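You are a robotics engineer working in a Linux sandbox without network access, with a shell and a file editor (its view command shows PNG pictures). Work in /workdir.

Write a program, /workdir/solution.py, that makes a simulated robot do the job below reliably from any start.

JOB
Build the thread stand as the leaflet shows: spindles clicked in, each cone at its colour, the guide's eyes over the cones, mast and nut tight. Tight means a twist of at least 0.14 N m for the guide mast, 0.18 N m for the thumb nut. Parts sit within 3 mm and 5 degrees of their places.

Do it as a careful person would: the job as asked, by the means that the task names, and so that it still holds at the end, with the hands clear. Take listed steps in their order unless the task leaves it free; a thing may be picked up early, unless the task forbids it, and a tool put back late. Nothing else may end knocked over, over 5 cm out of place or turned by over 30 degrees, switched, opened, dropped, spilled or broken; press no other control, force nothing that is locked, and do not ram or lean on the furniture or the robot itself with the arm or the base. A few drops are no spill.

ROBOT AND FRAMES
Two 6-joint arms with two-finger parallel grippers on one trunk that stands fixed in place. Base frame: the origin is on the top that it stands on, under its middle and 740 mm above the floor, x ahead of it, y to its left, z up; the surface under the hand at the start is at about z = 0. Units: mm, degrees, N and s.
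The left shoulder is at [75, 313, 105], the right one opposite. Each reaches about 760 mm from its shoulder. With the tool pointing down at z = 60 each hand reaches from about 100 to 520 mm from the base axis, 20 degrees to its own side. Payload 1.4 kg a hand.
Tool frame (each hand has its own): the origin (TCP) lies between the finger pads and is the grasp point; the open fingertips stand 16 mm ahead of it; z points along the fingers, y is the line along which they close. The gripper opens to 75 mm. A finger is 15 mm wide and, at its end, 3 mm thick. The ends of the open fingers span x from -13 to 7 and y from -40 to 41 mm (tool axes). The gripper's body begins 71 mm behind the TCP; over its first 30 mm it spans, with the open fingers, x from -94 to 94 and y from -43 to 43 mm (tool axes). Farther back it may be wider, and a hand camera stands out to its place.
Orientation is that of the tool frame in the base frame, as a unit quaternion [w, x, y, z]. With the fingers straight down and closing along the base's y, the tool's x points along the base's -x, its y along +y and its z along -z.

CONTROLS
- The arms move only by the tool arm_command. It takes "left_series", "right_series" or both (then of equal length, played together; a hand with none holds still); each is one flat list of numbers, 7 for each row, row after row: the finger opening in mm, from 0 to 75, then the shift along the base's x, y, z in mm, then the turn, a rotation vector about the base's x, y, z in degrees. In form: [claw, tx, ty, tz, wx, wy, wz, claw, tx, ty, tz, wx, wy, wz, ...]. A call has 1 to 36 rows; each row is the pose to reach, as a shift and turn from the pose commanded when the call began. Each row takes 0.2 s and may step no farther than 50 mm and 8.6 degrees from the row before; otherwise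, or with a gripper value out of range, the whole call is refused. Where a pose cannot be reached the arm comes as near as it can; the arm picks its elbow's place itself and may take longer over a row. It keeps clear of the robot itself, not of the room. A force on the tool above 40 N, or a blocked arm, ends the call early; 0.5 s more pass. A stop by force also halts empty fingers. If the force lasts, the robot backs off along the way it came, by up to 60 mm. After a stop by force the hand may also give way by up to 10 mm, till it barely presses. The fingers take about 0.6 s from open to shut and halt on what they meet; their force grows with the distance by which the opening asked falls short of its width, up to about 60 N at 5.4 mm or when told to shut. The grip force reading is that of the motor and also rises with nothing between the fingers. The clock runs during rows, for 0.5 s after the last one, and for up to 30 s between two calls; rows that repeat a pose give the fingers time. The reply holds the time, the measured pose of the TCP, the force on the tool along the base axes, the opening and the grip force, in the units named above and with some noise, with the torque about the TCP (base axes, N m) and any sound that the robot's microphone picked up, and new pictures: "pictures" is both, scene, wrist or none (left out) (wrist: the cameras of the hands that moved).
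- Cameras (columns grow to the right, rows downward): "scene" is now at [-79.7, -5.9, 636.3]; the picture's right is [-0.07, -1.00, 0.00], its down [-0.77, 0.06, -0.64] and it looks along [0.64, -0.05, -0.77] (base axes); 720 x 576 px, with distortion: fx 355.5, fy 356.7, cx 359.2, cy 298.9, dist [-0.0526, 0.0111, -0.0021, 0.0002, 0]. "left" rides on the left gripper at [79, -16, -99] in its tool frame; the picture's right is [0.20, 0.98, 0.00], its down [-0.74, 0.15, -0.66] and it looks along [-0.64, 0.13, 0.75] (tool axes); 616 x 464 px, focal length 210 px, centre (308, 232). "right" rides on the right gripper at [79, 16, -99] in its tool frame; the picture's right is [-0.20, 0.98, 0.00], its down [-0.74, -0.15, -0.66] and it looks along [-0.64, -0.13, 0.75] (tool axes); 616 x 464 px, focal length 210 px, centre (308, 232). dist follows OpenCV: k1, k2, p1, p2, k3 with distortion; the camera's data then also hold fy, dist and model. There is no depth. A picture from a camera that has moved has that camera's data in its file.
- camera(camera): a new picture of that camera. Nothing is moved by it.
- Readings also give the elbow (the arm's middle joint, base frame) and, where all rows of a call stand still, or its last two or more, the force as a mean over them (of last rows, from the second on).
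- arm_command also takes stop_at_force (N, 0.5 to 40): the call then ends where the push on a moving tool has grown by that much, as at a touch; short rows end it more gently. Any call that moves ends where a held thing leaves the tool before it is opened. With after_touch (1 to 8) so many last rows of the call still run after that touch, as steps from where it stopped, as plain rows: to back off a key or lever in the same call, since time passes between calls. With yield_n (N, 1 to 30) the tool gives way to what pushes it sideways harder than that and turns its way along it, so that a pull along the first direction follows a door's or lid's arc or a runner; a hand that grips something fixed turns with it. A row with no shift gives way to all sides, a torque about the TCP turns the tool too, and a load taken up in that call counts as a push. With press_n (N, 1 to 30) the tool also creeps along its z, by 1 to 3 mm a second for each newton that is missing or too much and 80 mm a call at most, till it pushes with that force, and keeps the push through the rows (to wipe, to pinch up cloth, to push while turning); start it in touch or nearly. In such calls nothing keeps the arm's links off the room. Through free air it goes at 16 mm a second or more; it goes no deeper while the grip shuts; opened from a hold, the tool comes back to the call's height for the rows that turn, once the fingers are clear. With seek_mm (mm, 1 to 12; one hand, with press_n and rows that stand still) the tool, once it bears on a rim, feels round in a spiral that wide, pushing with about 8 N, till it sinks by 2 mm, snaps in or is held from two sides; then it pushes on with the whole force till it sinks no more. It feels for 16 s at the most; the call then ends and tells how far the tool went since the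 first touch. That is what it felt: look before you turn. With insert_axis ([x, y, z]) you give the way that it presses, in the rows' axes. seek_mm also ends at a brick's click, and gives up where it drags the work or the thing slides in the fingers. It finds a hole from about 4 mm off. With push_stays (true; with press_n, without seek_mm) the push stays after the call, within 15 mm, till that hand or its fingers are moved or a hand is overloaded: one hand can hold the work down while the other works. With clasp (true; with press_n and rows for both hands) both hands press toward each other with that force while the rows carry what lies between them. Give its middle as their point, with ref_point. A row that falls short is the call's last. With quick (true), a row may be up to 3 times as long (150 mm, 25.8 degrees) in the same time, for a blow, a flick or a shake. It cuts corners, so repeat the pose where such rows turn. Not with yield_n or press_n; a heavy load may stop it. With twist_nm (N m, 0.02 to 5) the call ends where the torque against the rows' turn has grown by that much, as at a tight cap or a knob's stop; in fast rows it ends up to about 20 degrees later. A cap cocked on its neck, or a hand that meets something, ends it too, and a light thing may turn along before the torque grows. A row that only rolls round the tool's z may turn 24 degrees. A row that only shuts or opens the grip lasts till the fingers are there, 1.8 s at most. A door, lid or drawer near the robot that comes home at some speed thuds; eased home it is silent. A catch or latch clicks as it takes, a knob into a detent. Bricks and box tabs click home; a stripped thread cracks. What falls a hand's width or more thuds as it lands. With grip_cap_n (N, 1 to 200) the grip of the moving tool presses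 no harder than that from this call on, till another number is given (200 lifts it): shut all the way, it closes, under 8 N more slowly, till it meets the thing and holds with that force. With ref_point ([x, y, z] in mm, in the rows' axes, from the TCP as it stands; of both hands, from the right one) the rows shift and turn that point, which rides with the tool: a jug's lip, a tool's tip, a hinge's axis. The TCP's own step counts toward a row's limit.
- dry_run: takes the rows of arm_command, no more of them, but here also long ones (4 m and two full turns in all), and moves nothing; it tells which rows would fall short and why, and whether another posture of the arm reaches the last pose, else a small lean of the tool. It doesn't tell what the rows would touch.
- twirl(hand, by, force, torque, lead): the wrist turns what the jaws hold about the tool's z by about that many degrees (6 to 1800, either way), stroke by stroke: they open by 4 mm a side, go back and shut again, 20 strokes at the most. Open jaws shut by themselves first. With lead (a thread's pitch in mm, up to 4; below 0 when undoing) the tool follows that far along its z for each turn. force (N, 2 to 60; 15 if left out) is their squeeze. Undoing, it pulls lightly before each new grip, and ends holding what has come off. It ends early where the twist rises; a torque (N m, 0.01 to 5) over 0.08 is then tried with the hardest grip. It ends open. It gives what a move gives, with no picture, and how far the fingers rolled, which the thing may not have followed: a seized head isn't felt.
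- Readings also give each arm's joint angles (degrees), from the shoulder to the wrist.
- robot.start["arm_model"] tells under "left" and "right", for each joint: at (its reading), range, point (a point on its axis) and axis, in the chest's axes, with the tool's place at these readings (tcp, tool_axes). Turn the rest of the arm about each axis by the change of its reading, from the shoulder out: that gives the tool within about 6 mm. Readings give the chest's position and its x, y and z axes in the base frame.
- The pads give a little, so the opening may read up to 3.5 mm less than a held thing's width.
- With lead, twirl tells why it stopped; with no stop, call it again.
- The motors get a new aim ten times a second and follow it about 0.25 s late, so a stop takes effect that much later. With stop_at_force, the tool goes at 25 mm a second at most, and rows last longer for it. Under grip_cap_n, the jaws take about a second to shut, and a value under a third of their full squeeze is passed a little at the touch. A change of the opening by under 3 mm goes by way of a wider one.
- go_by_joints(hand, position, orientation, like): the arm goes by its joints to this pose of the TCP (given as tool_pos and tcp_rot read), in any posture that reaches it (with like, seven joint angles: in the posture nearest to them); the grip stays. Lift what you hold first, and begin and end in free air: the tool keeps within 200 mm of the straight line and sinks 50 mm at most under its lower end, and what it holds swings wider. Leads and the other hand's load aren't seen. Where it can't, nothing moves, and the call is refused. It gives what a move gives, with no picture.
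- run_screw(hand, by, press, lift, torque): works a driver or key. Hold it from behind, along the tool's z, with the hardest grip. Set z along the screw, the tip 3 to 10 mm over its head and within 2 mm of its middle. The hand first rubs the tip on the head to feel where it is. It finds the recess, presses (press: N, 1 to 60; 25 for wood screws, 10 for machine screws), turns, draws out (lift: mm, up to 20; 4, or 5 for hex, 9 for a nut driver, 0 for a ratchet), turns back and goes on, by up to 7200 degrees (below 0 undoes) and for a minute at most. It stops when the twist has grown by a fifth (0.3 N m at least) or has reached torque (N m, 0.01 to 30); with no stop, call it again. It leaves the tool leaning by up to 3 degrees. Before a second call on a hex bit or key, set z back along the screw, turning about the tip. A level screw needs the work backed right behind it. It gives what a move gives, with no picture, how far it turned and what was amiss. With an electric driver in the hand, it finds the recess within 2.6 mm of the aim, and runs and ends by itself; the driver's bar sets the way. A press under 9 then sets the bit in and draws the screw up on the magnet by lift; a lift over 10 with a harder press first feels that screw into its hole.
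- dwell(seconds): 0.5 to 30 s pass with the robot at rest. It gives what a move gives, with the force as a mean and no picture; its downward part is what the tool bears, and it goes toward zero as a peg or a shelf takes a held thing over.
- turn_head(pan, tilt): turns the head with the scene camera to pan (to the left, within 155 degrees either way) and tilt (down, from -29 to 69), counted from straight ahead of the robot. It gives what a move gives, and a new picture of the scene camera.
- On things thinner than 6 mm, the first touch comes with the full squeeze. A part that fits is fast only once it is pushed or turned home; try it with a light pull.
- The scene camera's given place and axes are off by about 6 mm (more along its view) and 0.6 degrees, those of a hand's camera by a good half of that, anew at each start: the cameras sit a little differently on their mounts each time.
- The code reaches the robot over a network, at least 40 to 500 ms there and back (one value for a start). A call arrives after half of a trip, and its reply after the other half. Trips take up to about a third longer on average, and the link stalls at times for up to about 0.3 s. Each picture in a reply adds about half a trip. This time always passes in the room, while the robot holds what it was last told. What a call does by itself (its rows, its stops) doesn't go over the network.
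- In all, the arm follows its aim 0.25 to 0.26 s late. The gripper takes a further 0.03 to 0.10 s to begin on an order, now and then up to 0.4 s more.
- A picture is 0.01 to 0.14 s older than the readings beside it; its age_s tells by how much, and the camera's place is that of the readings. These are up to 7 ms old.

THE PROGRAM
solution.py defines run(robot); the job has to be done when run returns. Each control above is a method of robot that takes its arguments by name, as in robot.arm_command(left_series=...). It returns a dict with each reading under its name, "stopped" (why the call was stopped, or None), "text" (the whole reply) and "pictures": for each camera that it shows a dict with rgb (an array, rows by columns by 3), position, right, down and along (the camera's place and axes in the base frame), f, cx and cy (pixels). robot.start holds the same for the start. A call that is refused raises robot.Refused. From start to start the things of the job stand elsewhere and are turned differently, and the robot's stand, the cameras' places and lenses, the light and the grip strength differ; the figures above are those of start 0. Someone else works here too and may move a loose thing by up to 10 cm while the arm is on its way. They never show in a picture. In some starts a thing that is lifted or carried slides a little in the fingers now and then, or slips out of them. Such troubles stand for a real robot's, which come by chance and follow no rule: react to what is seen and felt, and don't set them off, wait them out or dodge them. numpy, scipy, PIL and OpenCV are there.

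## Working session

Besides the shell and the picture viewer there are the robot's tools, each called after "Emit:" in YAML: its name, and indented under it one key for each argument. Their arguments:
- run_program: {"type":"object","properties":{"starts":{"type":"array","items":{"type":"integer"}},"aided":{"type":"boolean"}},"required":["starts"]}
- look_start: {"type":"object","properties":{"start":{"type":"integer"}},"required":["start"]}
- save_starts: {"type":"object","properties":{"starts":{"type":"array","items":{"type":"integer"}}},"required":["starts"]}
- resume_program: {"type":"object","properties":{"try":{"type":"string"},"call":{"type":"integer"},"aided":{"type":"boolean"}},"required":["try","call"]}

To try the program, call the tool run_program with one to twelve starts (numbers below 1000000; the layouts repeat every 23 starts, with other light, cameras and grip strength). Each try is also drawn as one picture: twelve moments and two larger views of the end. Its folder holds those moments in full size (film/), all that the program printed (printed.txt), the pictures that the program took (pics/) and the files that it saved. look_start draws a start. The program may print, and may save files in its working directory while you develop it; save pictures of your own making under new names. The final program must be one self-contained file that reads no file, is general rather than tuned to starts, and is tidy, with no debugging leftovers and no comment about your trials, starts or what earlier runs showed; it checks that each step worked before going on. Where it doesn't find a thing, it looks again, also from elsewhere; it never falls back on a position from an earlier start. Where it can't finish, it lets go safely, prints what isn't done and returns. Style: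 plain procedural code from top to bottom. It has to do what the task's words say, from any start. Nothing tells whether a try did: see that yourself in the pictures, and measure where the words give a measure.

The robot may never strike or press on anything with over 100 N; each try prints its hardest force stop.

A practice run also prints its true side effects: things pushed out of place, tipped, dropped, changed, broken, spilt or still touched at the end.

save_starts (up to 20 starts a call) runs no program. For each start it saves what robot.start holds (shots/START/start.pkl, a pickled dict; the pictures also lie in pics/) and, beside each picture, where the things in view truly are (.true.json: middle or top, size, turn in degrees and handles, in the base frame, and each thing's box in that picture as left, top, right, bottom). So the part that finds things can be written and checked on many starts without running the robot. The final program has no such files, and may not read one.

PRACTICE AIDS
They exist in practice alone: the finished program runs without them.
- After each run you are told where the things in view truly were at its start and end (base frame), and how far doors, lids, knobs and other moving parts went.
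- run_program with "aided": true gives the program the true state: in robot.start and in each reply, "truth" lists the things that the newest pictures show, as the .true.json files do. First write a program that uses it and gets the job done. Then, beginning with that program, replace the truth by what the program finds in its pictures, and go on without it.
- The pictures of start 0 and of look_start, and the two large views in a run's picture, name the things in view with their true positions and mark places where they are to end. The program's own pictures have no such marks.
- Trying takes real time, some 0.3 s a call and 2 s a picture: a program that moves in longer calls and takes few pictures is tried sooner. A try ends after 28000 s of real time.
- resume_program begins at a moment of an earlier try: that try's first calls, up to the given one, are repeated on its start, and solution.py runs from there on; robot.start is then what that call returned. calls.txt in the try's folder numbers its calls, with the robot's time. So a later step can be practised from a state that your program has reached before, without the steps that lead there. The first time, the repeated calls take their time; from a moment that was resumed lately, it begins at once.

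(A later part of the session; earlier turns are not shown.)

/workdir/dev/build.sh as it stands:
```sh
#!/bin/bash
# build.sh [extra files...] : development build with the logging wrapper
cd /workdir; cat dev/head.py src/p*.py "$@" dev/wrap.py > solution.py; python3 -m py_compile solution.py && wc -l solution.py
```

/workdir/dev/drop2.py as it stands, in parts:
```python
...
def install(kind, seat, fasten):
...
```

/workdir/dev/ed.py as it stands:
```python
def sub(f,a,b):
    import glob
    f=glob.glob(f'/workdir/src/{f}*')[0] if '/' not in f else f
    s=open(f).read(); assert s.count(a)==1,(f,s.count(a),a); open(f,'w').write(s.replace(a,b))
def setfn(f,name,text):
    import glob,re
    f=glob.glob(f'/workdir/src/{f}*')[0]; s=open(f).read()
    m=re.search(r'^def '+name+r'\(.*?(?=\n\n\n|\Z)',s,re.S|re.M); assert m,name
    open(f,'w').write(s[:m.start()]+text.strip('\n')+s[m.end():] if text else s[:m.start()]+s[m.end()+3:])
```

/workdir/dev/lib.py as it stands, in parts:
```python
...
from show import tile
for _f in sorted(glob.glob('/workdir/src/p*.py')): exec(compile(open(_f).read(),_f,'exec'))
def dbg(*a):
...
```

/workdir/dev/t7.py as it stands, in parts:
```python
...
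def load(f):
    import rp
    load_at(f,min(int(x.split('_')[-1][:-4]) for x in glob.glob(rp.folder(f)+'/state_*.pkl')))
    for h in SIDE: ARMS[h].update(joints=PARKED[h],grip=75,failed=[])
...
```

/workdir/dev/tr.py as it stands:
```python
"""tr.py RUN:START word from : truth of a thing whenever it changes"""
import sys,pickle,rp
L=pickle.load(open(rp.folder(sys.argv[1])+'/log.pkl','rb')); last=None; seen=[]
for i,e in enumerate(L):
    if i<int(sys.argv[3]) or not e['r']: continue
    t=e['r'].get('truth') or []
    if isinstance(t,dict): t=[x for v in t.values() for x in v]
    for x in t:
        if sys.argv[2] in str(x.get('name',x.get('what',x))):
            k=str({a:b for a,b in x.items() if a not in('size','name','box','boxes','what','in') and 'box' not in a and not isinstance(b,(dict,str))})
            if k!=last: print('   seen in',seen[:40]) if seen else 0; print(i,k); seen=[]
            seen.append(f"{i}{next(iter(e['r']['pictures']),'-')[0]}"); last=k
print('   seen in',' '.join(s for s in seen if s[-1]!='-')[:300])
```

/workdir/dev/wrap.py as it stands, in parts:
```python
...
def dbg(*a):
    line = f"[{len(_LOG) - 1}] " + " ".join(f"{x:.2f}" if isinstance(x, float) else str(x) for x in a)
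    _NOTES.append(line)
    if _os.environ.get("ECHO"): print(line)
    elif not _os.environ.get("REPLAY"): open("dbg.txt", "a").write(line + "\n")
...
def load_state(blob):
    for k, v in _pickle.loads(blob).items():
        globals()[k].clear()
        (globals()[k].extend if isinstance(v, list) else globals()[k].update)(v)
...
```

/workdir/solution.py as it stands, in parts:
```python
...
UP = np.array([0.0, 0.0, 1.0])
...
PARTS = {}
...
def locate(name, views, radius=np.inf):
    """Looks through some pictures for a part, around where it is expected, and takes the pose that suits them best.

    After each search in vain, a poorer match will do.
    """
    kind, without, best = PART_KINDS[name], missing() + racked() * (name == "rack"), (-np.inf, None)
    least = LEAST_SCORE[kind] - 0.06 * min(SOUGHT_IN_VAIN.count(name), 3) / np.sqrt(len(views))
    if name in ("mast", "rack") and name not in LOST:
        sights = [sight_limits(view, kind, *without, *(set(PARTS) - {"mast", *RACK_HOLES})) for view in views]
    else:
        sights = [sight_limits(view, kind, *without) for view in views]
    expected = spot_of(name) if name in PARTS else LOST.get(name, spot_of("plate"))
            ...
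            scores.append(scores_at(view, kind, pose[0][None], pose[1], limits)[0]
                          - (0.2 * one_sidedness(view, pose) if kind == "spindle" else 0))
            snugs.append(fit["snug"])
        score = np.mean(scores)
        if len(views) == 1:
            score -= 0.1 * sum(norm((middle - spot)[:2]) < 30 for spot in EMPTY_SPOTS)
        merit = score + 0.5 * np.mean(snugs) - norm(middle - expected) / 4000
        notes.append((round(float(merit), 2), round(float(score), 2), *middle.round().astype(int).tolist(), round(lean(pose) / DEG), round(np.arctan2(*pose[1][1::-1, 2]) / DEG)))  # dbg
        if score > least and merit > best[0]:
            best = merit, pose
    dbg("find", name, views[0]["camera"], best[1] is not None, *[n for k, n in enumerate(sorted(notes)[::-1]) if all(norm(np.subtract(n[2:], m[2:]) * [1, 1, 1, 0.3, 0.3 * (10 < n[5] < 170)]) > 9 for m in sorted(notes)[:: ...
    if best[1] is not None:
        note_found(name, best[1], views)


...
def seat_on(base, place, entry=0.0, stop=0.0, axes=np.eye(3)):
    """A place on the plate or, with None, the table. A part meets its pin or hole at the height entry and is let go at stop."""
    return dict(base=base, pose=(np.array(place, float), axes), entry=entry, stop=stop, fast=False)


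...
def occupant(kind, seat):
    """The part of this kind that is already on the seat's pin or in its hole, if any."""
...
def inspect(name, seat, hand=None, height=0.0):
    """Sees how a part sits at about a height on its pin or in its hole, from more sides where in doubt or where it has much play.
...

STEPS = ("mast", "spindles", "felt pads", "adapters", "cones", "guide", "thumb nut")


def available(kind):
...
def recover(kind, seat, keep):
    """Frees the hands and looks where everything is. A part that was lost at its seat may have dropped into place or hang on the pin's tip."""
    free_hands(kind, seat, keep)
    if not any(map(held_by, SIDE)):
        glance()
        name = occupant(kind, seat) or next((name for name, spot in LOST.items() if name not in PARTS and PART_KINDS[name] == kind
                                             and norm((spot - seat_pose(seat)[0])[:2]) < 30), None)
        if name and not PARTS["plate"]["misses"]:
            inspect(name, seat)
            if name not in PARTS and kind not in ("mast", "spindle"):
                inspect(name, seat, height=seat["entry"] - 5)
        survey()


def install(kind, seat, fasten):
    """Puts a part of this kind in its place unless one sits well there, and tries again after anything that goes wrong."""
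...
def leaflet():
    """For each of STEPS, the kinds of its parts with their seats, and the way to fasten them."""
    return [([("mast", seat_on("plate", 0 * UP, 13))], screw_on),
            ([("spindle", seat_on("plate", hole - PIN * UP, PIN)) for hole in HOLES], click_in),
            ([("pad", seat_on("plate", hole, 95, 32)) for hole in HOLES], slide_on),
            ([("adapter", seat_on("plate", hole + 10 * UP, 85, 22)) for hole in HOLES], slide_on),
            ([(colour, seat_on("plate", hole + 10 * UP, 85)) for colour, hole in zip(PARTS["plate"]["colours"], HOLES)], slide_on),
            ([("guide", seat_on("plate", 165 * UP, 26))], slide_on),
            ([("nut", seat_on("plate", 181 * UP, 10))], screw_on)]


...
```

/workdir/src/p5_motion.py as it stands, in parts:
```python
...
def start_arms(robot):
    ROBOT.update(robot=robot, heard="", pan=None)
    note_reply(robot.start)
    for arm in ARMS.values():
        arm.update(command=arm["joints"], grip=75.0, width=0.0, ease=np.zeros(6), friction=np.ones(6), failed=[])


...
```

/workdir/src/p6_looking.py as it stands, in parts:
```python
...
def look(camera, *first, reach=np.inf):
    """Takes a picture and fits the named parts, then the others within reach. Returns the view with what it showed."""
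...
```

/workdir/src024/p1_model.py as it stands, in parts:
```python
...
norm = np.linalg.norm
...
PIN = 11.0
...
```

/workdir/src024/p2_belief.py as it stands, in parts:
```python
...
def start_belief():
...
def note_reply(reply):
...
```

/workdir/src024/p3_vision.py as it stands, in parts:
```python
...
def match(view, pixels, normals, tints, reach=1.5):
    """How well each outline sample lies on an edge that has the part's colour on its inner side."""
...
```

```bash
cd /workdir/dev; export OMP_NUM_THREADS=1 OPENBLAS_NUM_THREADS=1; cat > mv.py <<'E'
import glob,pickle,re,numpy as np
rows=[]
for d in sorted(glob.glob('../runs/02[0-4]_start*')):
    try: L=pickle.load(open(d+'/log.pkl','rb'))
    except Exception: continue
    for l in open(d+'/dbg.txt'):
        m=re.match(r'\[(\d+)\] find (\w+)(?: \d)? (left|right) (True|False)(?: \(([^)]*)\))?',l)
        if m and int(m[1])<len(L) and 'examine' in L[int(m[1])].get('who',[]):
            v=[float(x) for x in m[5].split(',')] if m[5] else [0]*7
            t=L[int(m[1])]['r'].get('truth') or []
            if isinstance(t,dict): t=[x for w in t.values() for x in w]
            ds=[np.linalg.norm(np.subtract(x['centre'],v[2:5])) for x in t if m[2] in str(x.get('name',x.get('what'))) and 'centre' in x]
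            rows.append((m[2],v[1],v[0],m[4],round(min(ds)) if ds else None,d[-12:],m[1]))
for r in sorted(rows,key=lambda r:r[:2]):
    if r[1]<0.56 or r[4] is None or r[4]>10: print(*r)
E
python3 mv.py
```

```text
adapter 0 0 False 367 020_start104 1019
adapter 0 0 False 258 020_start104 1189
adapter 0.08 0.24 False 345 020_start104 1873
adapter 0.08 0.22 False 122 022_start143 560
adapter 0.11 0.17 False 128 022_start143 583
adapter 0.12 0.3 False 357 020_start104 1797
adapter 0.12 0.27 False 173 022_start143 543
adapter 0.15 0.28 False 117 022_start143 526
adapter 0.15 0.48 False 274 022_start143 1140
adapter 0.15 0.24 False 536 022_start148 1183
adapter 0.16 0.4 False 29 022_start143 669
adapter 0.16 0.37 False 29 022_start143 959
adapter 0.17 0.48 False 3 022_start148 871
adapter 0.18 0.42 False 39 022_start143 1209
adapter 0.18 0.3 False 683 022_start148 1367
adapter 0.19 0.33 False 688 022_start148 1286
adapter 0.2 0.41 False 57 022_start143 1078
adapter 0.22 0.41 False 426 020_start104 1702
adapter 0.22 0.36 False 709 022_start148 1453
adapter 0.23 0.35 False 455 020_start104 1048
adapter 0.23 0.55 False 10 022_start148 588
adapter 0.24 0.47 False 77 022_start143 786
adapter 0.25 0.46 False 423 020_start104 1458
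adapter 0.26 0.43 False 30 022_start143 651
adapter 0.27 0.48 False 423 020_start104 1590
adapter 0.33 0.57 False 147 020_start104 1000
adapter 0.33 0.6 False 10 022_start143 1106
adapter 0.34 0.57 False 147 020_start104 726
adapter 0.35 0.56 False 147 020_start104 865
adapter 0.36 0.56 True 146 020_start104 1318
adapter 0.36 0.75 False 2 022_start143 753
adapter 0.37 0.59 False 47 020_start104 756
adapter 0.39 0.66 False 52 022_start143 988
adapter 0.44 0.84 False 84 /020_start92 685
adapter 0.44 0.82 False 84 /020_start92 714
adapter 0.44 0.85 True 84 /020_start92 868
adapter 0.45 0.84 False 84 /020_start92 732
adapter 0.46 0.86 False 85 /020_start92 662
adapter 0.51 0.93 True 2 022_start155 799
adapter 0.52 0.9 True 4 022_start155 698
adapter 0.54 0.96 True 1 022_start146 672
adapter 0.55 0.96 True 84 /020_start92 906
adapter 0.58 1.0 True 84 020_start101 748
adapter 0.61 0.97 True 17 020_start101 682
adapter 0.62 1.0 True None 023_start172 460
adapter 0.64 1.07 True 19 020_start110 496
adapter 0.68 1.14 True 19 020_start104 988
adapter 0.71 1.17 True 17 /020_start93 558
adapter 0.73 1.2 True 17 /020_start95 487
adapter 0.74 1.21 True 18 020_start110 556
adapter 0.75 1.18 True 34 020_start114 463
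adapter 0.75 1.23 True 17 /020_start93 505
adapter 0.76 1.24 True 17 /020_start95 454
adapter 0.79 1.26 True 17 /020_start95 565
blue 0.46 0.83 True 73 020_start110 613
blue 0.5 0.88 True 72 020_start114 628
blue 0.51 0.93 True 4 022_start139 607
blue 0.52 0.86 True 72 020_start114 567
blue 0.52 0.93 True 72 /020_start93 616
blue 0.6 1.04 True 53 /020_start95 667
green 0.49 0.88 True 55 020_start104 1306
green 0.5 0.89 True 4 022_start148 1441
green 0.51 0.89 True 4 024_start201 365
green 0.57 0.95 True 54 020_start114 756
green 0.6 1.03 True 71 020_start101 903
guide 0 0 False 310 020_start104 1725
guide 0.13 0.34 False 131 020_start112 846
guide 0.21 0.38 False 23 020_start114 863
guide 0.21 0.4 False 20 020_start114 1078
guide 0.25 0.43 False 21 020_start114 850
guide 0.28 0.47 False 17 020_start112 590
guide 0.28 0.48 False 17 020_start112 757
guide 0.29 0.49 False 17 020_start112 608
guide 0.31 0.53 False 144 020_start104 1614
guide 0.32 0.55 False 147 020_start104 1498
guide 0.41 0.77 False 2 024_start206 960
guide 0.41 0.77 False 11 024_start206 1059
guide 0.41 0.76 True 2 024_start206 1225
guide 0.43 0.7 False 170 /020_start93 791
guide 0.43 0.69 True 170 /020_start93 904
guide 0.44 0.71 False 170 /020_start93 809
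guide 0.45 0.72 False 170 /020_start93 773
guide 0.48 0.84 True 5 024_start189 569
guide 0.49 0.84 True 12 020_start110 775
guide 0.49 0.84 True 10 /020_start92 1174
guide 0.5 0.87 True 2 022_start155 1073
guide 0.52 0.84 True 8 020_start103 732
guide 0.52 0.88 True 7 /020_start95 736
guide 0.55 0.86 True 6 022_start144 1184
guide 0.55 0.92 True 4 024_start184 608
mast 0.19 0.29 False None /020_start97 450
mast 0.2 0.31 False None /020_start97 101
mast 0.2 0.32 False None /020_start97 377
mast 0.21 0.34 False None /020_start97 192
mast 0.26 0.42 False None /020_start97 523
mast 0.29 0.46 False None /020_start97 241
mast 0.3 0.5 False None /020_start97 117
mast 0.35 0.54 False None 022_start151 397
mast 0.36 0.55 False None 022_start151 95
mast 0.36 0.58 False None 022_start151 108
mast 0.36 0.57 False None 022_start151 297
mast 0.36 0.57 False None 022_start151 320
mast 0.37 0.58 False None 022_start151 83
mast 0.37 0.6 False None 022_start151 149
mast 0.37 0.63 False None 022_start151 179
mast 0.37 0.57 False None 022_start151 344
mast 0.39 0.66 False None /020_start97 87
mast 0.39 0.65 False None /020_start97 218
mast 0.41 0.63 False None 022_start151 127
mast 0.43 0.65 True None /020_start97 574
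mast 0.44 0.67 False None 022_start151 233
mast 0.45 0.66 False None /020_start97 297
mast 0.45 0.72 False None 022_start151 167
mast 0.53 0.83 True None 022_start144 235
mast 0.55 0.95 True None /020_start95 66
mast 0.56 0.97 True None /020_start92 85
mast 0.58 0.96 True None 022_start144 79
mast 0.58 0.9 True None 022_start144 274
mast 0.6 0.94 True None 022_start144 319
mast 0.6 0.99 True None 022_start145 95
mast 0.61 1.0 True None 022_start155 135
mast 0.62 1.01 True None 020_start104 85
mast 0.63 1.03 True None 022_start146 82
mast 0.63 1.01 True None 024_start189 105
mast 0.63 1.03 True None 024_start191 99
mast 0.64 1.02 True None 020_start101 88
mast 0.64 1.03 True None 020_start110 80
mast 0.64 1.02 True None 021_start127 95
mast 0.65 1.03 True None 022_start142 89
mast 0.65 1.04 True None 024_start206 138
mast 0.66 1.04 True None 022_start152 88
mast 0.67 1.02 True None 020_start113 82
mast 0.67 1.08 True None 022_start155 84
mast 0.67 1.08 True None 023_start176 89
mast 0.68 1.1 True None 024_start206 84
mast 0.7 1.11 True None 022_start153 91
mast 0.73 1.14 True None 020_start108 82
mast 0.73 1.12 True None /020_start93 83
nut 0.3 0.59 False 6 022_start146 1301
nut 0.33 0.75 False None 024_start201 634
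nut 0.39 0.81 False None 024_start204 644
nut 0.41 0.85 True 3 024_start184 981
nut 0.42 0.85 False 5 024_start184 708
nut 0.43 0.86 False 5 024_start184 741
nut 0.44 0.83 False None 024_start201 541
nut 0.5 0.92 False None 024_start201 517
nut 0.52 0.93 True None 021_start134 621
nut 0.52 0.97 True 5 022_start148 1703
nut 0.54 0.96 True None 024_start198 512
nut 0.55 0.94 True 75 020_start101 1066
nut 0.55 0.97 True 49 /020_start92 1330
nut 0.56 0.94 True None 021_start117 715
nut 0.58 0.98 True None 024_start196 543
nut 0.59 0.99 True None 020_start110 828
nut 0.6 1.0 True 12 020_start103 794
nut 0.64 1.04 True 13 /020_start95 798
nut 0.65 1.05 True None 020_start110 859
nut 0.66 1.01 True None 021_start117 677
nut 0.66 1.05 True None 024_start196 504
nut 0.68 1.09 True None 021_start117 919
nut 0.69 1.1 True None 024_start191 572
nut 0.71 1.14 True None 022_start145 1498
pad 0.33 0.55 False 19 020_start101 553
pad 0.35 0.57 False 19 020_start101 435
pad 0.35 0.56 False 19 020_start101 447
pad 0.36 0.57 False 19 020_start101 1051
pad 0.71 1.2 True 22 /020_start93 431
pad 0.72 1.2 True None 021_start117 350
pad 0.75 1.23 True 23 020_start104 554
pad 0.78 1.28 True None 021_start115 368
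pad 0.83 1.31 True None 023_start179 289
pad 0.84 1.32 True None 021_start126 318
pad 0.85 1.33 True None 023_start174 374
red 0.09 0.26 False 110 024_start206 703
red 0.5 0.91 True 71 020_start101 840
red 0.52 0.92 True 72 020_start103 582
red 0.52 0.94 True 3 024_start206 725
red 0.56 0.97 True 73 020_start104 1171
red 0.66 1.08 True 52 /020_start92 974
spindle 0.17 0.38 False 428 020_start104 566
spindle 0.2 0.39 False 425 020_start104 1037
spindle 0.23 0.45 False 137 020_start104 772
spindle 0.23 0.33 False None 023_start176 495
spindle 0.25 0.54 False 786 /020_start92 587
spindle 0.25 0.54 False 1022 022_start155 329
spindle 0.26 0.5 False 653 020_start104 738
spindle 0.29 0.56 False 935 /020_start92 419
spindle 0.29 0.58 False 1018 022_start155 360
spindle 0.3 0.52 False 55 020_start104 846
spindle 0.3 0.51 False 91 /020_start92 350
spindle 0.31 0.62 False 821 /020_start92 696
spindle 0.31 0.59 False None 023_start176 477
spindle 0.32 0.54 False 1044 022_start155 305
spindle 0.32 0.59 False 1016 022_start155 429
spindle 0.33 0.55 False 65 /020_start92 292
spindle 0.33 0.57 False 934 022_start142 548
spindle 0.34 0.54 False 1014 022_start142 560
spindle 0.35 0.7 False 775 /020_start92 673
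spindle 0.35 0.6 False 52 /020_start92 850
spindle 0.36 0.58 False 1083 022_start155 317
spindle 0.36 0.61 False None 023_start176 558
spindle 0.37 0.74 False 61 020_start104 652
spindle 0.38 0.63 False 157 /020_start92 1187
spindle 0.38 0.65 False 180 /020_start92 1354
spindle 0.38 0.61 False 887 022_start142 514
spindle 0.38 0.62 False 1059 022_start155 406
spindle 0.42 0.68 True 173 /020_start92 1316
spindle 0.42 0.64 False 1071 022_start155 383
spindle 0.42 0.74 True None 023_start176 629
spindle 0.43 0.71 True 410 020_start104 1575
spindle 0.43 0.7 True 928 022_start142 631
spindle 0.44 0.7 False 918 022_start142 608
spindle 0.46 0.81 True 93 /020_start95 258
spindle 0.46 0.66 True 943 022_start142 597
spindle 0.46 0.8 True 944 022_start142 620
spindle 0.46 0.7 True 1081 022_start155 341
spindle 0.47 0.7 True 1034 022_start142 233
spindle 0.47 0.71 True 947 022_start142 317
spindle 0.47 0.78 True 966 022_start142 537
spindle 0.47 0.73 True 1146 022_start153 353
spindle 0.48 0.71 True 942 022_start142 339
spindle 0.48 0.87 True 75 024_start190 361
spindle 0.49 0.87 True 67 020_start101 250
spindle 0.49 0.76 True 1074 022_start153 452
spindle 0.5 0.78 True 1153 022_start153 379
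spindle 0.51 0.89 True 312 020_start104 1471
spindle 0.51 0.81 True 1137 022_start142 255
spindle 0.51 0.77 True 944 022_start142 487
spindle 0.51 0.82 True 1136 022_start153 405
spindle 0.51 0.83 True 1136 022_start153 496
spindle 0.52 0.81 True 1143 022_start153 327
spindle 0.52 0.91 True 220 024_start206 347
spindle 0.53 0.88 True 148 020_start108 208
spindle 0.53 0.76 True 941 022_start142 358
spindle 0.53 0.77 True 945 022_start142 525
spindle 0.53 0.83 True 1144 022_start153 273
spindle 0.54 0.95 True 104 /020_start92 207
spindle 0.54 0.78 True 943 022_start142 398
spindle 0.54 0.79 True 944 022_start142 572
spindle 0.54 0.92 True 4 022_start145 244
spindle 0.54 0.86 True 1136 022_start153 247
spindle 0.55 0.93 True 84 020_start101 330
spindle 0.55 0.95 True 84 /020_start93 370
spindle 0.55 0.88 True 4 022_start152 372
spindle 0.55 0.82 True 1096 022_start153 298
spindle 0.55 0.84 True 1095 022_start153 430
spindle 0.55 0.94 True 65 022_start155 513
spindle 0.55 0.97 True 160 024_start189 320
spindle 0.55 0.92 True 5 024_start203 180
spindle 0.55 0.98 True 7 024_start206 452
spindle 0.56 0.93 True 84 /020_start95 376
spindle 0.56 0.94 True 303 022_start152 264
spindle 0.56 0.97 True 184 024_start196 191
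spindle 0.57 0.84 True 1082 022_start153 471
spindle 0.58 0.96 True 982 022_start142 417
spindle 0.59 0.84 True 939 022_start142 379
spindle 0.6 1.0 True 48 022_start155 472
spindle 0.6 1.05 True 231 024_start186 202
spindle 0.6 1.0 True 401 024_start201 195
spindle 0.62 1.07 True 427 022_start146 262
spindle 0.63 1.03 True 69 022_start145 307
spindle 0.63 1.01 True 280 024_start190 531
spindle 0.65 1.06 True 84 /020_start93 226
spindle 0.66 1.04 True 84 020_start110 307
spindle 0.67 1.08 True 84 /020_start95 533
spindle 0.68 1.09 True 106 020_start110 202
yellow 0.41 0.74 True 7 024_start186 538
yellow 0.51 0.92 True 72 020_start110 696
yellow 0.51 0.9 True 13 022_start146 915
yellow 0.51 0.91 True 1 022_start148 1532
yellow 0.53 0.92 True 2 022_start143 1704
yellow 0.54 0.94 True 3 022_start143 1669
yellow 0.54 0.92 True 1 024_start204 301
yellow 0.55 0.93 True 1 024_start196 373
yellow 0.57 0.99 True None 023_start172 720
yellow 0.58 1.0 True 71 020_start114 689
yellow 0.58 0.97 True 72 /020_start92 1051
yellow 0.58 0.98 True 72 /020_start92 1110
yellow 0.59 0.98 True 53 /020_start93 697
```

```bash
cd /workdir/dev; export OMP_NUM_THREADS=1 OPENBLAS_NUM_THREADS=1; cat > e26.py <<'E'
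from ed import *
sub('p4','''        if score > least and merit > best[0]:''','''        if score + max(np.mean(snugs) - 0.65, 0) * (len(views) > 1) > least and merit > best[0]:''')
sub('p4','''    After each search in vain, a poorer match will do.''','''    A poorer match will do after each search in vain, and where the edges fit snugly from several sides.''')
sub('p9','''"guide", "thumb nut")
''','''"guide", "thumb nut")
GUIDE_SEAT = seat_on("plate", 165 * UP, 26)
''')
sub('p9','''[("guide", seat_on("plate", 165 * UP, 26))]''','''[("guide", GUIDE_SEAT)]''')
sub('p9','''                inspect(name, seat, height=seat["entry"] - 5)
''','''                inspect(name, seat, height=seat["entry"] - 5)
        if kind == "nut" and not occupant(kind, seat) and not PARTS["plate"]["misses"]:
            inspect("guide", GUIDE_SEAT)
            install("guide", GUIDE_SEAT, slide_on)
''')
sub('p9','''    """Frees the hands and looks where everything is. A part that was lost at its seat may have dropped into place or hang on the pin's tip."""''','''    """Frees the hands and looks where everything is.

    A part that was lost at its seat may have dropped into place or hang on the pin's tip, and the nut may have turned the guide.
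    """''')
E
python3 e26.py
cat > strip.py <<'E'
"""strip.py [out] : the final program, without the development notes"""
import glob,re,ast,sys,builtins,collections
text="".join(open(f).read() for f in sorted(glob.glob('/workdir/src/p*.py')))
lines=[l for l in text.split('\n') if not re.match(r'\s*(dbg|keep_state)\(',l) and not l.endswith('# dbg')]
text=re.sub(r'\n{4,}','\n\n\n','\n'.join(lines)).rstrip()+'\n'
assert 'dbg' not in text
tree=ast.parse(text)
loads=collections.Counter(n.id for n in ast.walk(tree) if isinstance(n,ast.Name) and isinstance(n.ctx,ast.Load))
top=set()
for n in tree.body:
    if isinstance(n,(ast.FunctionDef,ast.ClassDef)): names=[n.name]
    elif isinstance(n,(ast.Import,ast.ImportFrom)): names=[a.asname or a.name for a in n.names]
    else: names=[m.id for t in getattr(n,'targets',[]) for m in ast.walk(t) if isinstance(m,ast.Name)]
    for k in names:
        if k in top: print('twice',k)
        top.add(k)
        if not loads[k] and k!='run': print('unused',k)
for f in tree.body:
    if isinstance(f,ast.FunctionDef):
        st={n.id for n in ast.walk(f) if isinstance(n,ast.Name) and isinstance(n.ctx,ast.Store)}|{a.arg for a in ast.walk(f) if isinstance(a,ast.arg)}|{g.name for g in ast.walk(f) if isinstance(g,ast.FunctionDef) and g is not f}|{h.name for h in ast.walk(f) if isinstance(h,ast.ExceptHandler) and h.name}
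        ld={n.id for n in ast.walk(f) if isinstance(n,ast.Name) and isinstance(n.ctx,ast.Load)}
        if st-ld-{'_'}: print('unused local',f.name,st-ld-{'_'})
        if ld-st-top-set(dir(builtins)): print('undefined',f.name,ld-st-top-set(dir(builtins)))
open(sys.argv[1] if sys.argv[1:] else '/workdir/solution.py','w').write(text)
L=text.split('\n'); print(len(L),'lines; longest',sorted(map(len,L))[-12:])
E
python3 strip.py /tmp/clean.py; cat head.py; cat drop2.py; ls; (python3 smoke.py 18:53 2>&1 | tail -12) 
```

```text
2419 lines; longest [131, 131, 131, 133, 134, 135, 137, 138, 140, 144, 150, 151]
import os as _os; _os.environ["OMP_NUM_THREADS"]=_os.environ["OPENBLAS_NUM_THREADS"]="1"


# ---- development only: opens the fingers in mid-motion now and then, to practise picking things up again
_H = {}
_act, _leaflet, _install, _run0 = act, leaflet, install, run
def act(control, **arguments):
    hand = next((h for h in SIDE if h + "_series" in arguments), None)
    name = held_by(hand) if hand else None
    f, who = _sys._getframe(1), []
    while f: who.append(f.f_code.co_name); f = f.f_back
    if name and "bring_over" in who and _H.get("next") and PART_KINDS[name] == _H["kind"] and len(arguments[hand + "_series"]) > 70:
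        _H["next"] = None
        rows = np.reshape(arguments[hand + "_series"], (-1, 7))
        row = int(_H["rng"].uniform(0.2, 0.9) * (len(rows) - 3)) + 1
        rows[row:, 0] = min(ARMS[hand]["width"] + 6, 75)
        _act(control, **{hand + "_series": [float(x) for x in rows[:row + 3].ravel()]})
        dbg("DROPPING", name, row, len(rows), part_pose(name)[0])
        take_stand(hand, ARMS[hand]["joints"])
        raise Trouble("practice drop of " + name)
    return _act(control, **arguments)
def leaflet():
    return [([seats[k] for k in _H["two"]] if len(seats) > 1 else seats, fasten) for seats, fasten in _leaflet()]
def install(kind, seat, fasten):
    if seat.get("given up"): return
    if not seat.get("begun"):
        _H.update(kind=kind, next=_H["rng"].random() < dict(mast=0.3, spindle=0.7, pad=0.15, adapter=0.3, guide=0.5, nut=1).get(kind, 0.8) * (0.7 if len(_H["two"]) > 1 and kind not in ("nut", "guide") else 1))
    seat["begun"] = True
    _H["limit"] = len(_LOG) + 300
    try: _install(kind, seat, fasten)
    except (Trouble, TimeoutError) as trouble:
        dbg("GAVE UP", kind, trouble); print("GAVE UP", kind, trouble); seat["given up"] = True
        if kind in ("mast", "spindle", "guide"): raise Trouble("gave up")
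        _H["limit"] += 100; persist(free_hands, kind, seat)
_recover = recover
def recover(*a, **k):
    if len(_LOG) > _H["limit"]: raise TimeoutError("too many calls")
    _recover(*a, **k)
def run(robot):
    seed = int(robot.start["pictures"]["scene"]["rgb"].astype(np.int64).sum())
    _H.update(rng=np.random.default_rng(seed))
    _H["two"] = _H["rng"].permutation(4)[:1 + seed % 2]
    print("seats", _H["two"])
    _run0(robot)
OUT0.pkl
V0.pkl
an.py
an2.py
at.py
base0.py
build.sh
cal0.py
cal1.py
cal2.py
col.py
cones.py
cones2.py
crop.py
drop.py
drop2.py
e1.py
e2.py
e25.py
e26.py
e3.py
e4.py
e5.py
e6.py
e_dry.py
ed.py
ex
f1.py
f2.py
f3.py
f4.py
f5.py
f6.py
fg.py
fr.py
g1.py
head.py
held.py
hs.py
hs1b.py
hs2.py
hs3.py
hs4.py
hs_18_104.pkl
hs_18_108.pkl
hs_18_112.pkl
hs_18_47.pkl
hs_18_53.pkl
hs_18_73.pkl
hs_18_79.pkl
hs_18_83.pkl
hs_18_85.pkl
ins.py
ins2.py
ins3.py
jl.py
kp.py
lay.pkl
lg.sh
lib.py
low.py
ls_pics.py
mk1.txt
mk2.txt
mkex.py
mv.py
nu.py
o1.txt
o2.txt
q.py
q2.py
resid.py
resid.sh
resid2.py
rp.py
show.py
smoke.py
sn.py
snap_17_47.pkl
snap_17_48.pkl
snap_17_49.pkl
snap_17_52.pkl
snap_17_54.pkl
snap_17_55.pkl
snap_17_58.pkl
snap_17_59.pkl
snap_17_63.pkl
snap_17_65.pkl
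snaps.py
strip.py
t1.py
t10.py
t11.py
t2.py
t3.py
t4.py
t5.py
t6.py
t7.py
t8.py
t9.py
tm.py
tr.py
tum0.py
w1.py
w2.py
w3.py
w4.py
w5.py
wrap.py
x1.py
x2.py
x3.py
x4.py
Trying again, as the guide has slipped.
18:53 [263, 694.9000000000002] cpu 31 tight travels [-1] screw [148, 124] []
```

```bash
cd /workdir/dev; export OMP_NUM_THREADS=1 OPENBLAS_NUM_THREADS=1; cat > mkres.py <<'E'
import base64,zlib,pickle
S={}
for d,n,kind in (('024_start203',403,'guide'),('024_start190',504,'spindle')):
    L=pickle.load(open(f'../runs/{d}/log.pkl','rb'))
    S[L[n]['r']['clock']]=(kind,base64.b64encode(zlib.compress(open(f'../runs/{d}/state_{n}.pkl','rb').read())).decode())
    print(L[n]['r']['clock'],[l for l in open(f'../runs/{d}/calls.txt') if l.startswith((f'{n} ',f'{n-1} '))],L[n]['name'],L[n-1]['name'])
open('res.py','w').write(f'''

import base64, zlib
_S = {S!r}
def run(robot):
    print(_HEAD)
    kind, blob = _S[min(_S, key=lambda c: abs(c - robot.start["clock"]))]
    start_belief(); start_arms(robot); load_state(zlib.decompress(base64.b64decode(blob))); note_reply(robot.start)
    global _CAP
    _CAP = 420 if kind == "guide" else 150
    if kind == "guide":
        install("guide", GUIDE_SEAT, slide_on)
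    else:
        install("spindle", seat_on("plate", np.array([-56., -56, -11]), PIN), click_in)
    print("installed")
    look("scene")
''')
E
python3 mkres.py; cp head.py head0.py; cat > head.py <<'E'
import os as _os, sys as _sys; _HEAD=("numpy" in _sys.modules, "cv2" in _sys.modules, {k:v for k,v in _os.environ.items() if "THREADS" in k}, _os.cpu_count()); _os.environ["OMP_NUM_THREADS"]=_os.environ["OPENBLAS_NUM_THREADS"]="1"
E
./build.sh dev/res.py
```

```text
2512 solution.py
Traceback (most recent call last):
  File "/workdir/dev/mkres.py", line 5, in <module>
    S[L[n]['r']['clock']]=(kind,base64.b64encode(zlib.compress(open(f'../runs/{d}/state_{n}.pkl','rb').read())).decode())
      ~~~~~~~~~^^^^^^^^^
KeyError: 'clock'
cat: dev/res.py: No such file or directory
```

```bash
cd /workdir/dev; export OMP_NUM_THREADS=1 OPENBLAS_NUM_THREADS=1; python3 - <<'E'
import pickle
for d,n in (('024_start203',403),('024_start190',504)):
    L=pickle.load(open(f'../runs/{d}/log.pkl','rb'))
    for i in (n-1,n): print(i,L[i]['name'],L[i]['r'].get('clock'),list(L[i]['r'])[:5])
    print([l for l in open(f'../runs/{d}/calls.txt') if l.startswith((f'{n} ',f'{n-1} '))])
E
sed -i "s/L\[n\]\['r'\]\['clock'\]/L[n-1]['r']['clock']/g" mkres.py; python3 mkres.py;  ./build.sh dev/res.py
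```

```text
402 arm_command 936.3 ['stopped', 'text', 'clock', 'left_tool_pos', 'left_tcp_rot']
403 camera None ['stopped', 'text', 'taken', 'truth', 'pictures']
['402 936.3 s arm_command\n', '403 936.5 s camera\n']
503 arm_command 1035.7 ['stopped', 'text', 'clock', 'left_tool_pos', 'left_tcp_rot']
504 arm_command 1037.5 ['stopped', 'text', 'clock', 'left_tool_pos', 'left_tcp_rot']
['503 1035.7 s arm_command\n', '504 1037.5 s arm_command\n']
936.3 ['402 936.3 s arm_command\n', '403 936.5 s camera\n'] camera arm_command
1035.7 ['503 1035.7 s arm_command\n', '504 1037.5 s arm_command\n'] arm_command arm_command
2528 solution.py
```

```bash
cd /workdir; tail -14 solution.py | cut -c1-150
```

```text
            for line in r["text"].split("\n"):
                if not line.startswith(("clock", "left_", "right_", "chest", "head pan", "left joints", "right joints", "stop")) and name != "camera" 
            return r
        return call
_run = run
def run(robot):
    t = _time.time()
    try: _run(_Logged(robot))
    except Exception:
        dbg(_tb.format_exc()); print(_tb.format_exc()[-600:])
    finally:
        keep_state("end"); print("calls", len(_LOG), "cpu", round(_time.process_time()), "real", round(_time.time() - t))
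def resume(robot, path):
    load_state(open(path, "rb").read()); ROBOT["robot"] = robot; note_reply(robot.start)
```

Emit:
resume_program:
  try: "024_start203"
  call: 402
  aided: true

```text
start 203: the program ran to its end; ended at 936 s after 0 calls; force stops 0; side effects: ts guide is still touched; picture: runs/025_start203/film.png
truly, at the start (base frame, mm): felt pad middle [463.0, 312.0, 5.0], turned -92.0 degrees; cone adapter middle [158.0, 316.0, 17.0], turned 35.0 degrees; red overlock cone middle [404.0, -139.0, 53.0], turned -107.0 degrees; felt pad middle [519.0, 656.0, 5.0], turned -8.0 degrees; cone adapter middle [272.0, 387.0, 17.0], turned -59.0 degrees; blue overlock cone middle [316.0, -220.0, 53.0], turned 46.0 degrees; felt pad middle [281.0, 470.0, 5.0], turned 139.0 degrees; cone adapter middle [360.0, 472.0, 17.0], turned 100.0 degrees; yellow overlock cone middle [501.0, -251.0, 53.0], turned 152.0 degrees; felt pad middle [172.0, 420.0, 5.0], turned -115.0 degrees; cone adapter middle [509.0, 477.0, 17.0], turned -92.0 degrees; green overlock cone middle [399.0, -43.0, 53.0], turned -110.0 degrees; thread guide middle [230.0, -16.0, 8.0], turned 34.0 degrees; spindle middle [429.0, 540.0, 62.0], turned -86.0 degrees; spindle middle [433.0, 496.0, 62.0], turned -86.0 degrees; spindle middle [436.0, 453.0, 62.0], turned -86.0 degrees
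truly, at the end (base frame, mm): felt pad middle [463.0, 312.0, 5.0], turned -92.0 degrees; cone adapter middle [158.0, 316.0, 17.0], turned 35.0 degrees; red overlock cone middle [404.0, -139.0, 53.0], turned -107.0 degrees; felt pad middle [519.0, 656.0, 5.0], turned -8.0 degrees; cone adapter middle [360.0, 144.0, 44.0], turned -104.0 degrees; felt pad middle [360.0, 145.0, 22.0], turned 95.0 degrees; cone adapter middle [360.0, 472.0, 17.0], turned 100.0 degrees; yellow overlock cone middle [501.0, -251.0, 53.0], turned 152.0 degrees; felt pad middle [172.0, 420.0, 5.0], turned -115.0 degrees; green overlock cone middle [399.0, -43.0, 53.0], turned -110.0 degrees; thread guide middle [317.0, 46.0, 33.0], turned -122.0 degrees; spindle middle [436.0, 453.0, 62.0], turned -85.0 degrees; spindle middle [440.0, 409.0, 62.0], turned -85.0 degrees; guide mast middle [304.0, 200.0, 113.0], turned -129.0 degrees; thumb nut middle [293.0, -138.0, 12.0], turned 8.0 degrees; thread stand base middle [304.0, 200.0, 15.0], turned -90.0 degrees
(True, False, {'OPENBLAS_NUM_THREADS': '1', 'OMP_NUM_THREADS': '1'}, 2)
Trying again, as the guide is held so that it can't be set in place.
hand, [ARMS[hand]["command"]], grip_cap_n=force)
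    ~~~~^^^^^^^^^^^^^^^^^^^^^^^^^^^^^^^^^^^^^^^^^^^^^^^^^
  File "solution.py", line 1277, in play
    reply = act("arm_command", **{hand + "_series": [float(number) for number in series]}, **options)
  File "solution.py", line 1243, in act
    reply = getattr(ROBOT["robot"], control)(**arguments)
  File "solution.py", line 2506, in call
    if t - _T0 > _CAP and not _os.environ.get("REPLAY"): raise RuntimeError("dev time cap")
                                                         ^^^^^^^^^^^^^^^^^^^^^^^^^^^^^^^^^^
RuntimeError: dev time cap

calls 1 cpu 1 real 0
```

```bash
cd /workdir/dev; sed -i 's/    global _CAP$/    global _CAP, _T0\n    _T0 = _time.time()/; s/_CAP = 420 if/_CAP = 480 if/' res.py; tail -12 res.py | cut -c1-120; ./build.sh dev/res.py
```

```text
    print(_HEAD)
    kind, blob = _S[min(_S, key=lambda c: abs(c - robot.start["clock"]))]
    start_belief(); start_arms(robot); load_state(zlib.decompress(base64.b64decode(blob))); note_reply(robot.start)
    global _CAP, _T0
    _T0 = _time.time()
    _CAP = 480 if kind == "guide" else 150
    if kind == "guide":
        install("guide", GUIDE_SEAT, slide_on)
    else:
        install("spindle", seat_on("plate", np.array([-56., -56, -11]), PIN), click_in)
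    print("installed")
    look("scene")
2529 solution.py
```

Emit:
resume_program:
  try: "024_start203"
  call: 402
  aided: true

```text
start 203: the program ran to its end; ended at 1295 s after 146 calls; force stops 0; side effects: none; picture: runs/026_start203/film.png
truly, at the start (base frame, mm): felt pad middle [463.0, 312.0, 5.0], turned -92.0 degrees; cone adapter middle [158.0, 316.0, 17.0], turned 35.0 degrees; red overlock cone middle [404.0, -139.0, 53.0], turned -107.0 degrees; felt pad middle [519.0, 656.0, 5.0], turned -8.0 degrees; cone adapter middle [272.0, 387.0, 17.0], turned -59.0 degrees; blue overlock cone middle [316.0, -220.0, 53.0], turned 46.0 degrees; felt pad middle [281.0, 470.0, 5.0], turned 139.0 degrees; cone adapter middle [360.0, 472.0, 17.0], turned 100.0 degrees; yellow overlock cone middle [501.0, -251.0, 53.0], turned 152.0 degrees; felt pad middle [172.0, 420.0, 5.0], turned -115.0 degrees; cone adapter middle [509.0, 477.0, 17.0], turned -92.0 degrees; green overlock cone middle [399.0, -43.0, 53.0], turned -110.0 degrees; thread guide middle [230.0, -16.0, 8.0], turned 34.0 degrees; spindle middle [429.0, 540.0, 62.0], turned -86.0 degrees; spindle middle [433.0, 496.0, 62.0], turned -86.0 degrees; spindle middle [436.0, 453.0, 62.0], turned -86.0 degrees
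truly, at the end (base frame, mm): felt pad middle [463.0, 312.0, 5.0], turned -92.0 degrees; cone adapter middle [158.0, 316.0, 17.0], turned 35.0 degrees; red overlock cone middle [404.0, -139.0, 53.0], turned -107.0 degrees; felt pad middle [519.0, 656.0, 5.0], turned -8.0 degrees; blue overlock cone middle [360.0, 146.0, 80.0], turned 108.0 degrees; felt pad middle [360.0, 145.0, 22.0], turned 95.0 degrees; cone adapter middle [360.0, 472.0, 17.0], turned 100.0 degrees; yellow overlock cone middle [501.0, -251.0, 53.0], turned 152.0 degrees; felt pad middle [172.0, 420.0, 5.0], turned -115.0 degrees; cone adapter middle [509.0, 477.0, 17.0], turned -92.0 degrees; green overlock cone middle [399.0, -43.0, 53.0], turned -110.0 degrees; thread guide middle [305.0, 200.0, 190.0], turned 180.0 degrees; spindle middle [433.0, 496.0, 62.0], turned -86.0 degrees; spindle middle [436.0, 453.0, 62.0], turned -85.0 degrees; spindle middle [440.0, 409.0, 62.0], turned -86.0 degrees; guide mast middle [304.0, 200.0, 113.0], turned -129.0 degrees
(True, False, {'OPENBLAS_NUM_THREADS': '1', 'OMP_NUM_THREADS': '1'}, 2)
Trying again, as the guide is held so that it can't be set in place.
Trying again, as the guide is held so that it can't be set in place.
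Trying again, as the guide is not where it was.
Trying again, as the guide is not where it was.
^^^^^^
  File "solution.py", line 1506, in look
    view = snap(camera)
  File "solution.py", line 1456, in snap
    return make_view(camera, act("camera", camera=camera)["pictures"][camera])
                             ~~~^^^^^^^^^^^^^^^^^^^^^^^^^
  File "solution.py", line 1243, in act
    reply = getattr(ROBOT["robot"], control)(**arguments)
  File "solution.py", line 2507, in call
    if t - _T0 > _CAP and not _os.environ.get("REPLAY"): raise RuntimeError("dev time cap")
                                                         ^^^^^^^^^^^^^^^^^^^^^^^^^^^^^^^^^^
RuntimeError: dev time cap

calls 147 cpu 92 real 481
```

```bash
cd /workdir/dev; export OMP_NUM_THREADS=1 OPENBLAS_NUM_THREADS=1; grep -v "travel\|miss \|look scene" ../runs/026_start203/dbg.txt | cut -c1-190 | head -70; python3 tr.py 26:203 "thread guide" 1 2>/dev/null | grep -v seen | cut -c1-100 | head -60
```

```text
[0] STATE guide [  0.   0. 165.]
[0] TROUBLE the guide is held so that it can't be set in place
[0] STATE guide [  0.   0. 165.]
[1] TROUBLE the guide is held so that it can't be set in place
[1] STATE guide [  0.   0. 165.]
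[5]   look left guide:Y(0.75/0.41/0.7/1.1 SLID)
[5]   held 30.70 0 [-0.1  -0.04  0.6   0.49 -1.07 -1.52]
[12]   look left guide:Y(0.73/0.66/1.0/1.4)
[15]   glance []
[21]   glance []
[25]   look right plate:Y guide:Y nut:Y red:Y green:Y blue:Y pad 2:Y mast:Y
[31]   look left guide:Y nut:Y
[34]   look left guide:Y nut:Y green:Y red:Y
[34] find guide right True (1.06, 0.69, 195, -45, 8, 180, -98) (0.66, 0.38, 195, -45, 8, 0, 69)
[34] PLAN guide left 24.12 -135.00 [194.07 -47.44  16.01] [242.48 540.    60.05]
[37]   look left guide:Y(0.76/0.63/1.0/0.6) nut:Y
[39]   look left guide:Y(0.76/0.51/0.8/0.8)
[43] gap 30.70 [-0.33  2.08 -2.79]
[45]   look left guide:Y(0.68/0.52/0.8/0.8)
[45]   held 30.70 0 [ 0.71  0.   -0.44 -0.19  0.07  0.01]
[49]   look left guide:Y(0.64/0.46/0.8/0.3)
[49]   held 30.70 0 [-0.   -0.   -0.01 -0.08  0.23  0.18]
[59]   look left guide:N(0.20/0.08/0.9/2.0) adapter 2:Y
[59] find guide left True (0.97, 0.61, 321, 555, 8, 180, 80) (0.6, 0.35, 321, 555, 8, 0, 26)
[59] TROUBLE the guide is not where it was
[59] STATE guide [  0.   0. 165.]
[62]   glance []
[66]   glance []
[69]   look left guide:Y adapter 2:Y pad 1:Y pad 3:Y adapter 3:Y rack:Y
[72]   look left adapter 2:Y guide:Y pad 3:Y rack:Y
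[75]   look left guide:Y pad 1:Y
[75] find guide left True (1.12, 0.72, 321, 555, 8, 180, 72) (0.65, 0.34, 321, 555, 8, 0, 122)
[75] PLAN guide left 23.94 -135.00 [321.22 555.6   15.98] [122.48 540.    60.05]
[78]   look left guide:Y(0.75/0.65/1.0/0.7) adapter 2:Y rack:Y
[80]   look left guide:Y(0.75/0.56/0.8/1.1)
[88] gap 30.70 [-0.23 -3.43 -1.9 ]
[90]   look left guide:Y(0.69/0.54/0.8/0.3)
[90]   held 30.70 0 [ 0.67  0.1   0.77  0.08  0.38 -0.32]
[93]   look left guide:Y(0.64/0.43/0.8/0.3)
[93]   held 30.70 0 [-0.05 -0.01 -0.09 -0.02 -0.29  0.12]
[105]   look left guide:N(0.44/0.13/0.7/4.2 SLID)
[105] find guide left True (0.91, 0.56, 207, 540, 8, 0, -15) (0.58, 0.33, 210, 540, 8, 180, 15)
[105] TROUBLE the guide is not where it was
[105] STATE guide [  0.   0. 165.]
[108]   glance []
[112]   glance []
[115]   look left guide:Y pad 1:Y adapter 0:Y adapter 2:Y rack:Y
[118]   look left guide:Y pad 1:Y
[121]   look left guide:Y adapter 2:Y adapter 3:Y rack:Y
[121] find guide left True (1.02, 0.66, 209, 541, 9, 0, -84) (0.59, 0.34, 210, 540, 8, 180, 93)
[121] PLAN guide left 0.80 30.00 [209.16 541.17   0.03] [  0.   0. 165.]
[124]   look left guide:Y(0.73/0.58/0.9/1.0)
[126]   look left guide:Y(0.70/0.53/0.8/0.7)
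[130] gap 29.60 [ 0.13 -0.17 -0.13]
[132]   look left guide:Y(0.70/0.55/0.8/0.6)
[132]   held 29.60 0 [-0.16 -0.14 -0.03 -0.58  1.03 -2.14]
[135]   look left guide:Y(0.67/0.58/0.7/0.4) plate:Y(1.00/0.95/0.3/0.2) mast:Y(0.83/0.64/0.9/1.5)
[135]   held 29.20 0 [-0.13  0.12 -0.02 -0.59 -0.16 -0.1 ]
[137]   look left guide:Y(0.69/0.58/0.7/0.5) plate:Y(1.00/0.96/0.3/0.1) mast:Y(0.82/0.61/0.9/0.3)
[137]   held 29.20 0 [ 0.1   0.03 -0.11 -0.33  0.09 -0.12]
[137]   aim [0. 0.] [0.15 0.34]
[140]   lowered [ 0.28  1.02 -8.35] [ 0.7 -0.8  0.8]
[141]   look left guide:Y(0.73/0.59/0.7/0.2) plate:Y(1.00/0.96/0.3/0.2) mast:Y(0.86/0.65/0.8/0.5)
[141]   held 29.20 0 [-0.   -0.   -0.01  0.    0.    0.  ]
[141]   seen at [ 1.09  0.02 -8.15] 0.28
[143]   look left guide:Y(0.68/0.56/0.7/0.5) plate:Y(0.99/0.96/0.3/0.2)
[143]   held 29.20 0 [-0. -0. -0. -0. -0. -0.]
[144]   down [0.1  0.43 1.33] [-0.2  0.2 -0.8]
[146] Traceback (most recent call last):
  File "solution.py", line 2523, in run
1 {'centre': [317.0, 46.0, 33.0], 'yaw': -122.0, 'tilt': 174, 'foot_top_z': [16.0, 50.0]}
3 {'centre': [192.0, -37.0, 15.0], 'yaw': -158.0, 'tilt': 179, 'foot_top_z': [6.0, 24.0]}
4 {'centre': [192.0, -37.0, 15.0], 'yaw': -159.0, 'tilt': 179, 'foot_top_z': [6.0, 24.0]}
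6 {'centre': [190.0, -38.0, 8.0], 'yaw': -159.0, 'tilt': 179, 'foot_top_z': [-1.0, 18.0]}
7 {'centre': [190.0, -37.0, 12.0], 'yaw': -159.0, 'tilt': 179, 'foot_top_z': [3.0, 22.0]}
8 {'centre': [193.0, -44.0, 8.0], 'yaw': -159.0, 'tilt': 178, 'foot_top_z': [-2.0, 19.0]}
10 {'centre': [193.0, -44.0, 8.0], 'yaw': -159.0, 'tilt': 180, 'foot_top_z': [0.0, 16.0]}
43 {'centre': [194.0, -44.0, 8.0], 'yaw': -159.0, 'tilt': 180, 'foot_top_z': [0.0, 16.0]}
44 {'centre': [192.0, -39.0, 38.0], 'yaw': -159.0, 'tilt': 178, 'foot_top_z': [28.0, 48.0]}
45 {'centre': [192.0, -40.0, 38.0], 'yaw': -159.0, 'tilt': 178, 'foot_top_z': [28.0, 48.0]}
46 {'centre': [307.0, 476.0, 305.0], 'yaw': 64.0, 'tilt': 80, 'foot_top_z': [227.0, 383.0]}
47 {'centre': [245.0, 541.0, 71.0], 'yaw': 91.0, 'tilt': 71, 'foot_top_z': [8.0, 133.0]}
48 {'centre': [245.0, 541.0, 71.0], 'yaw': 91.0, 'tilt': 71, 'foot_top_z': [8.0, 134.0]}
50 {'centre': [246.0, 546.0, 63.0], 'yaw': 91.0, 'tilt': 71, 'foot_top_z': [0.0, 126.0]}
51 {'centre': [248.0, 543.0, 67.0], 'yaw': 90.0, 'tilt': 70, 'foot_top_z': [4.0, 130.0]}
52 {'centre': [247.0, 542.0, 65.0], 'yaw': 90.0, 'tilt': 69, 'foot_top_z': [2.0, 127.0]}
54 {'centre': [247.0, 543.0, 60.0], 'yaw': 94.0, 'tilt': 64, 'foot_top_z': [0.0, 121.0]}
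55 {'centre': [319.0, 559.0, 8.0], 'yaw': 100.0, 'tilt': 180, 'foot_top_z': [0.0, 16.0]}
88 {'centre': [318.0, 562.0, 8.0], 'yaw': 100.0, 'tilt': 180, 'foot_top_z': [0.0, 16.0]}
89 {'centre': [316.0, 562.0, 36.0], 'yaw': 101.0, 'tilt': 178, 'foot_top_z': [26.0, 47.0]}
91 {'centre': [128.0, 541.0, 69.0], 'yaw': -90.0, 'tilt': 71, 'foot_top_z': [7.0, 132.0]}
92 {'centre': [128.0, 540.0, 70.0], 'yaw': -90.0, 'tilt': 71, 'foot_top_z': [8.0, 132.0]}
94 {'centre': [127.0, 543.0, 62.0], 'yaw': -90.0, 'tilt': 70, 'foot_top_z': [0.0, 124.0]}
95 {'centre': [127.0, 543.0, 70.0], 'yaw': -90.0, 'tilt': 70, 'foot_top_z': [8.0, 132.0]}
96 {'centre': [127.0, 544.0, 63.0], 'yaw': -90.0, 'tilt': 70, 'foot_top_z': [0.0, 125.0]}
97 {'centre': [128.0, 542.0, 69.0], 'yaw': -90.0, 'tilt': 70, 'foot_top_z': [6.0, 131.0]}
98 {'centre': [128.0, 543.0, 63.0], 'yaw': -89.0, 'tilt': 69, 'foot_top_z': [0.0, 126.0]}
100 {'centre': [127.0, 544.0, 60.0], 'yaw': -94.0, 'tilt': 64, 'foot_top_z': [0.0, 120.0]}
101 {'centre': [207.0, 544.0, 8.0], 'yaw': -84.0, 'tilt': 0, 'foot_top_z': [0.0, 16.0]}
130 {'centre': [208.0, 544.0, 8.0], 'yaw': -82.0, 'tilt': 1, 'foot_top_z': [0.0, 17.0]}
131 {'centre': [207.0, 543.0, 44.0], 'yaw': -81.0, 'tilt': 0, 'foot_top_z': [35.0, 52.0]}
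133 {'centre': [304.0, 198.0, 232.0], 'yaw': -179.0, 'tilt': 1, 'foot_top_z': [222.0, 241.0]}
134 {'centre': [304.0, 198.0, 232.0], 'yaw': -180.0, 'tilt': 1, 'foot_top_z': [222.0, 241.0]}
135 {'centre': [304.0, 198.0, 231.0], 'yaw': -180.0, 'tilt': 1, 'foot_top_z': [222.0, 241.0]}
136 {'centre': [303.0, 199.0, 219.0], 'yaw': 180.0, 'tilt': 1, 'foot_top_z': [210.0, 229.0]}
138 {'centre': [304.0, 200.0, 219.0], 'yaw': -180.0, 'tilt': 1, 'foot_top_z': [210.0, 229.0]}
139 {'centre': [304.0, 199.0, 218.0], 'yaw': 180.0, 'tilt': 0, 'foot_top_z': [209.0, 226.0]}
140 {'centre': [305.0, 200.0, 208.0], 'yaw': 180.0, 'tilt': 1, 'foot_top_z': [198.0, 217.0]}
142 {'centre': [304.0, 200.0, 194.0], 'yaw': 180.0, 'tilt': 1, 'foot_top_z': [184.0, 203.0]}
144 {'centre': [305.0, 200.0, 191.0], 'yaw': 180.0, 'tilt': 1, 'foot_top_z': [182.0, 201.0]}
145 {'centre': [305.0, 200.0, 190.0], 'yaw': 180.0, 'tilt': 0, 'foot_top_z': [182.0, 198.0]}
```

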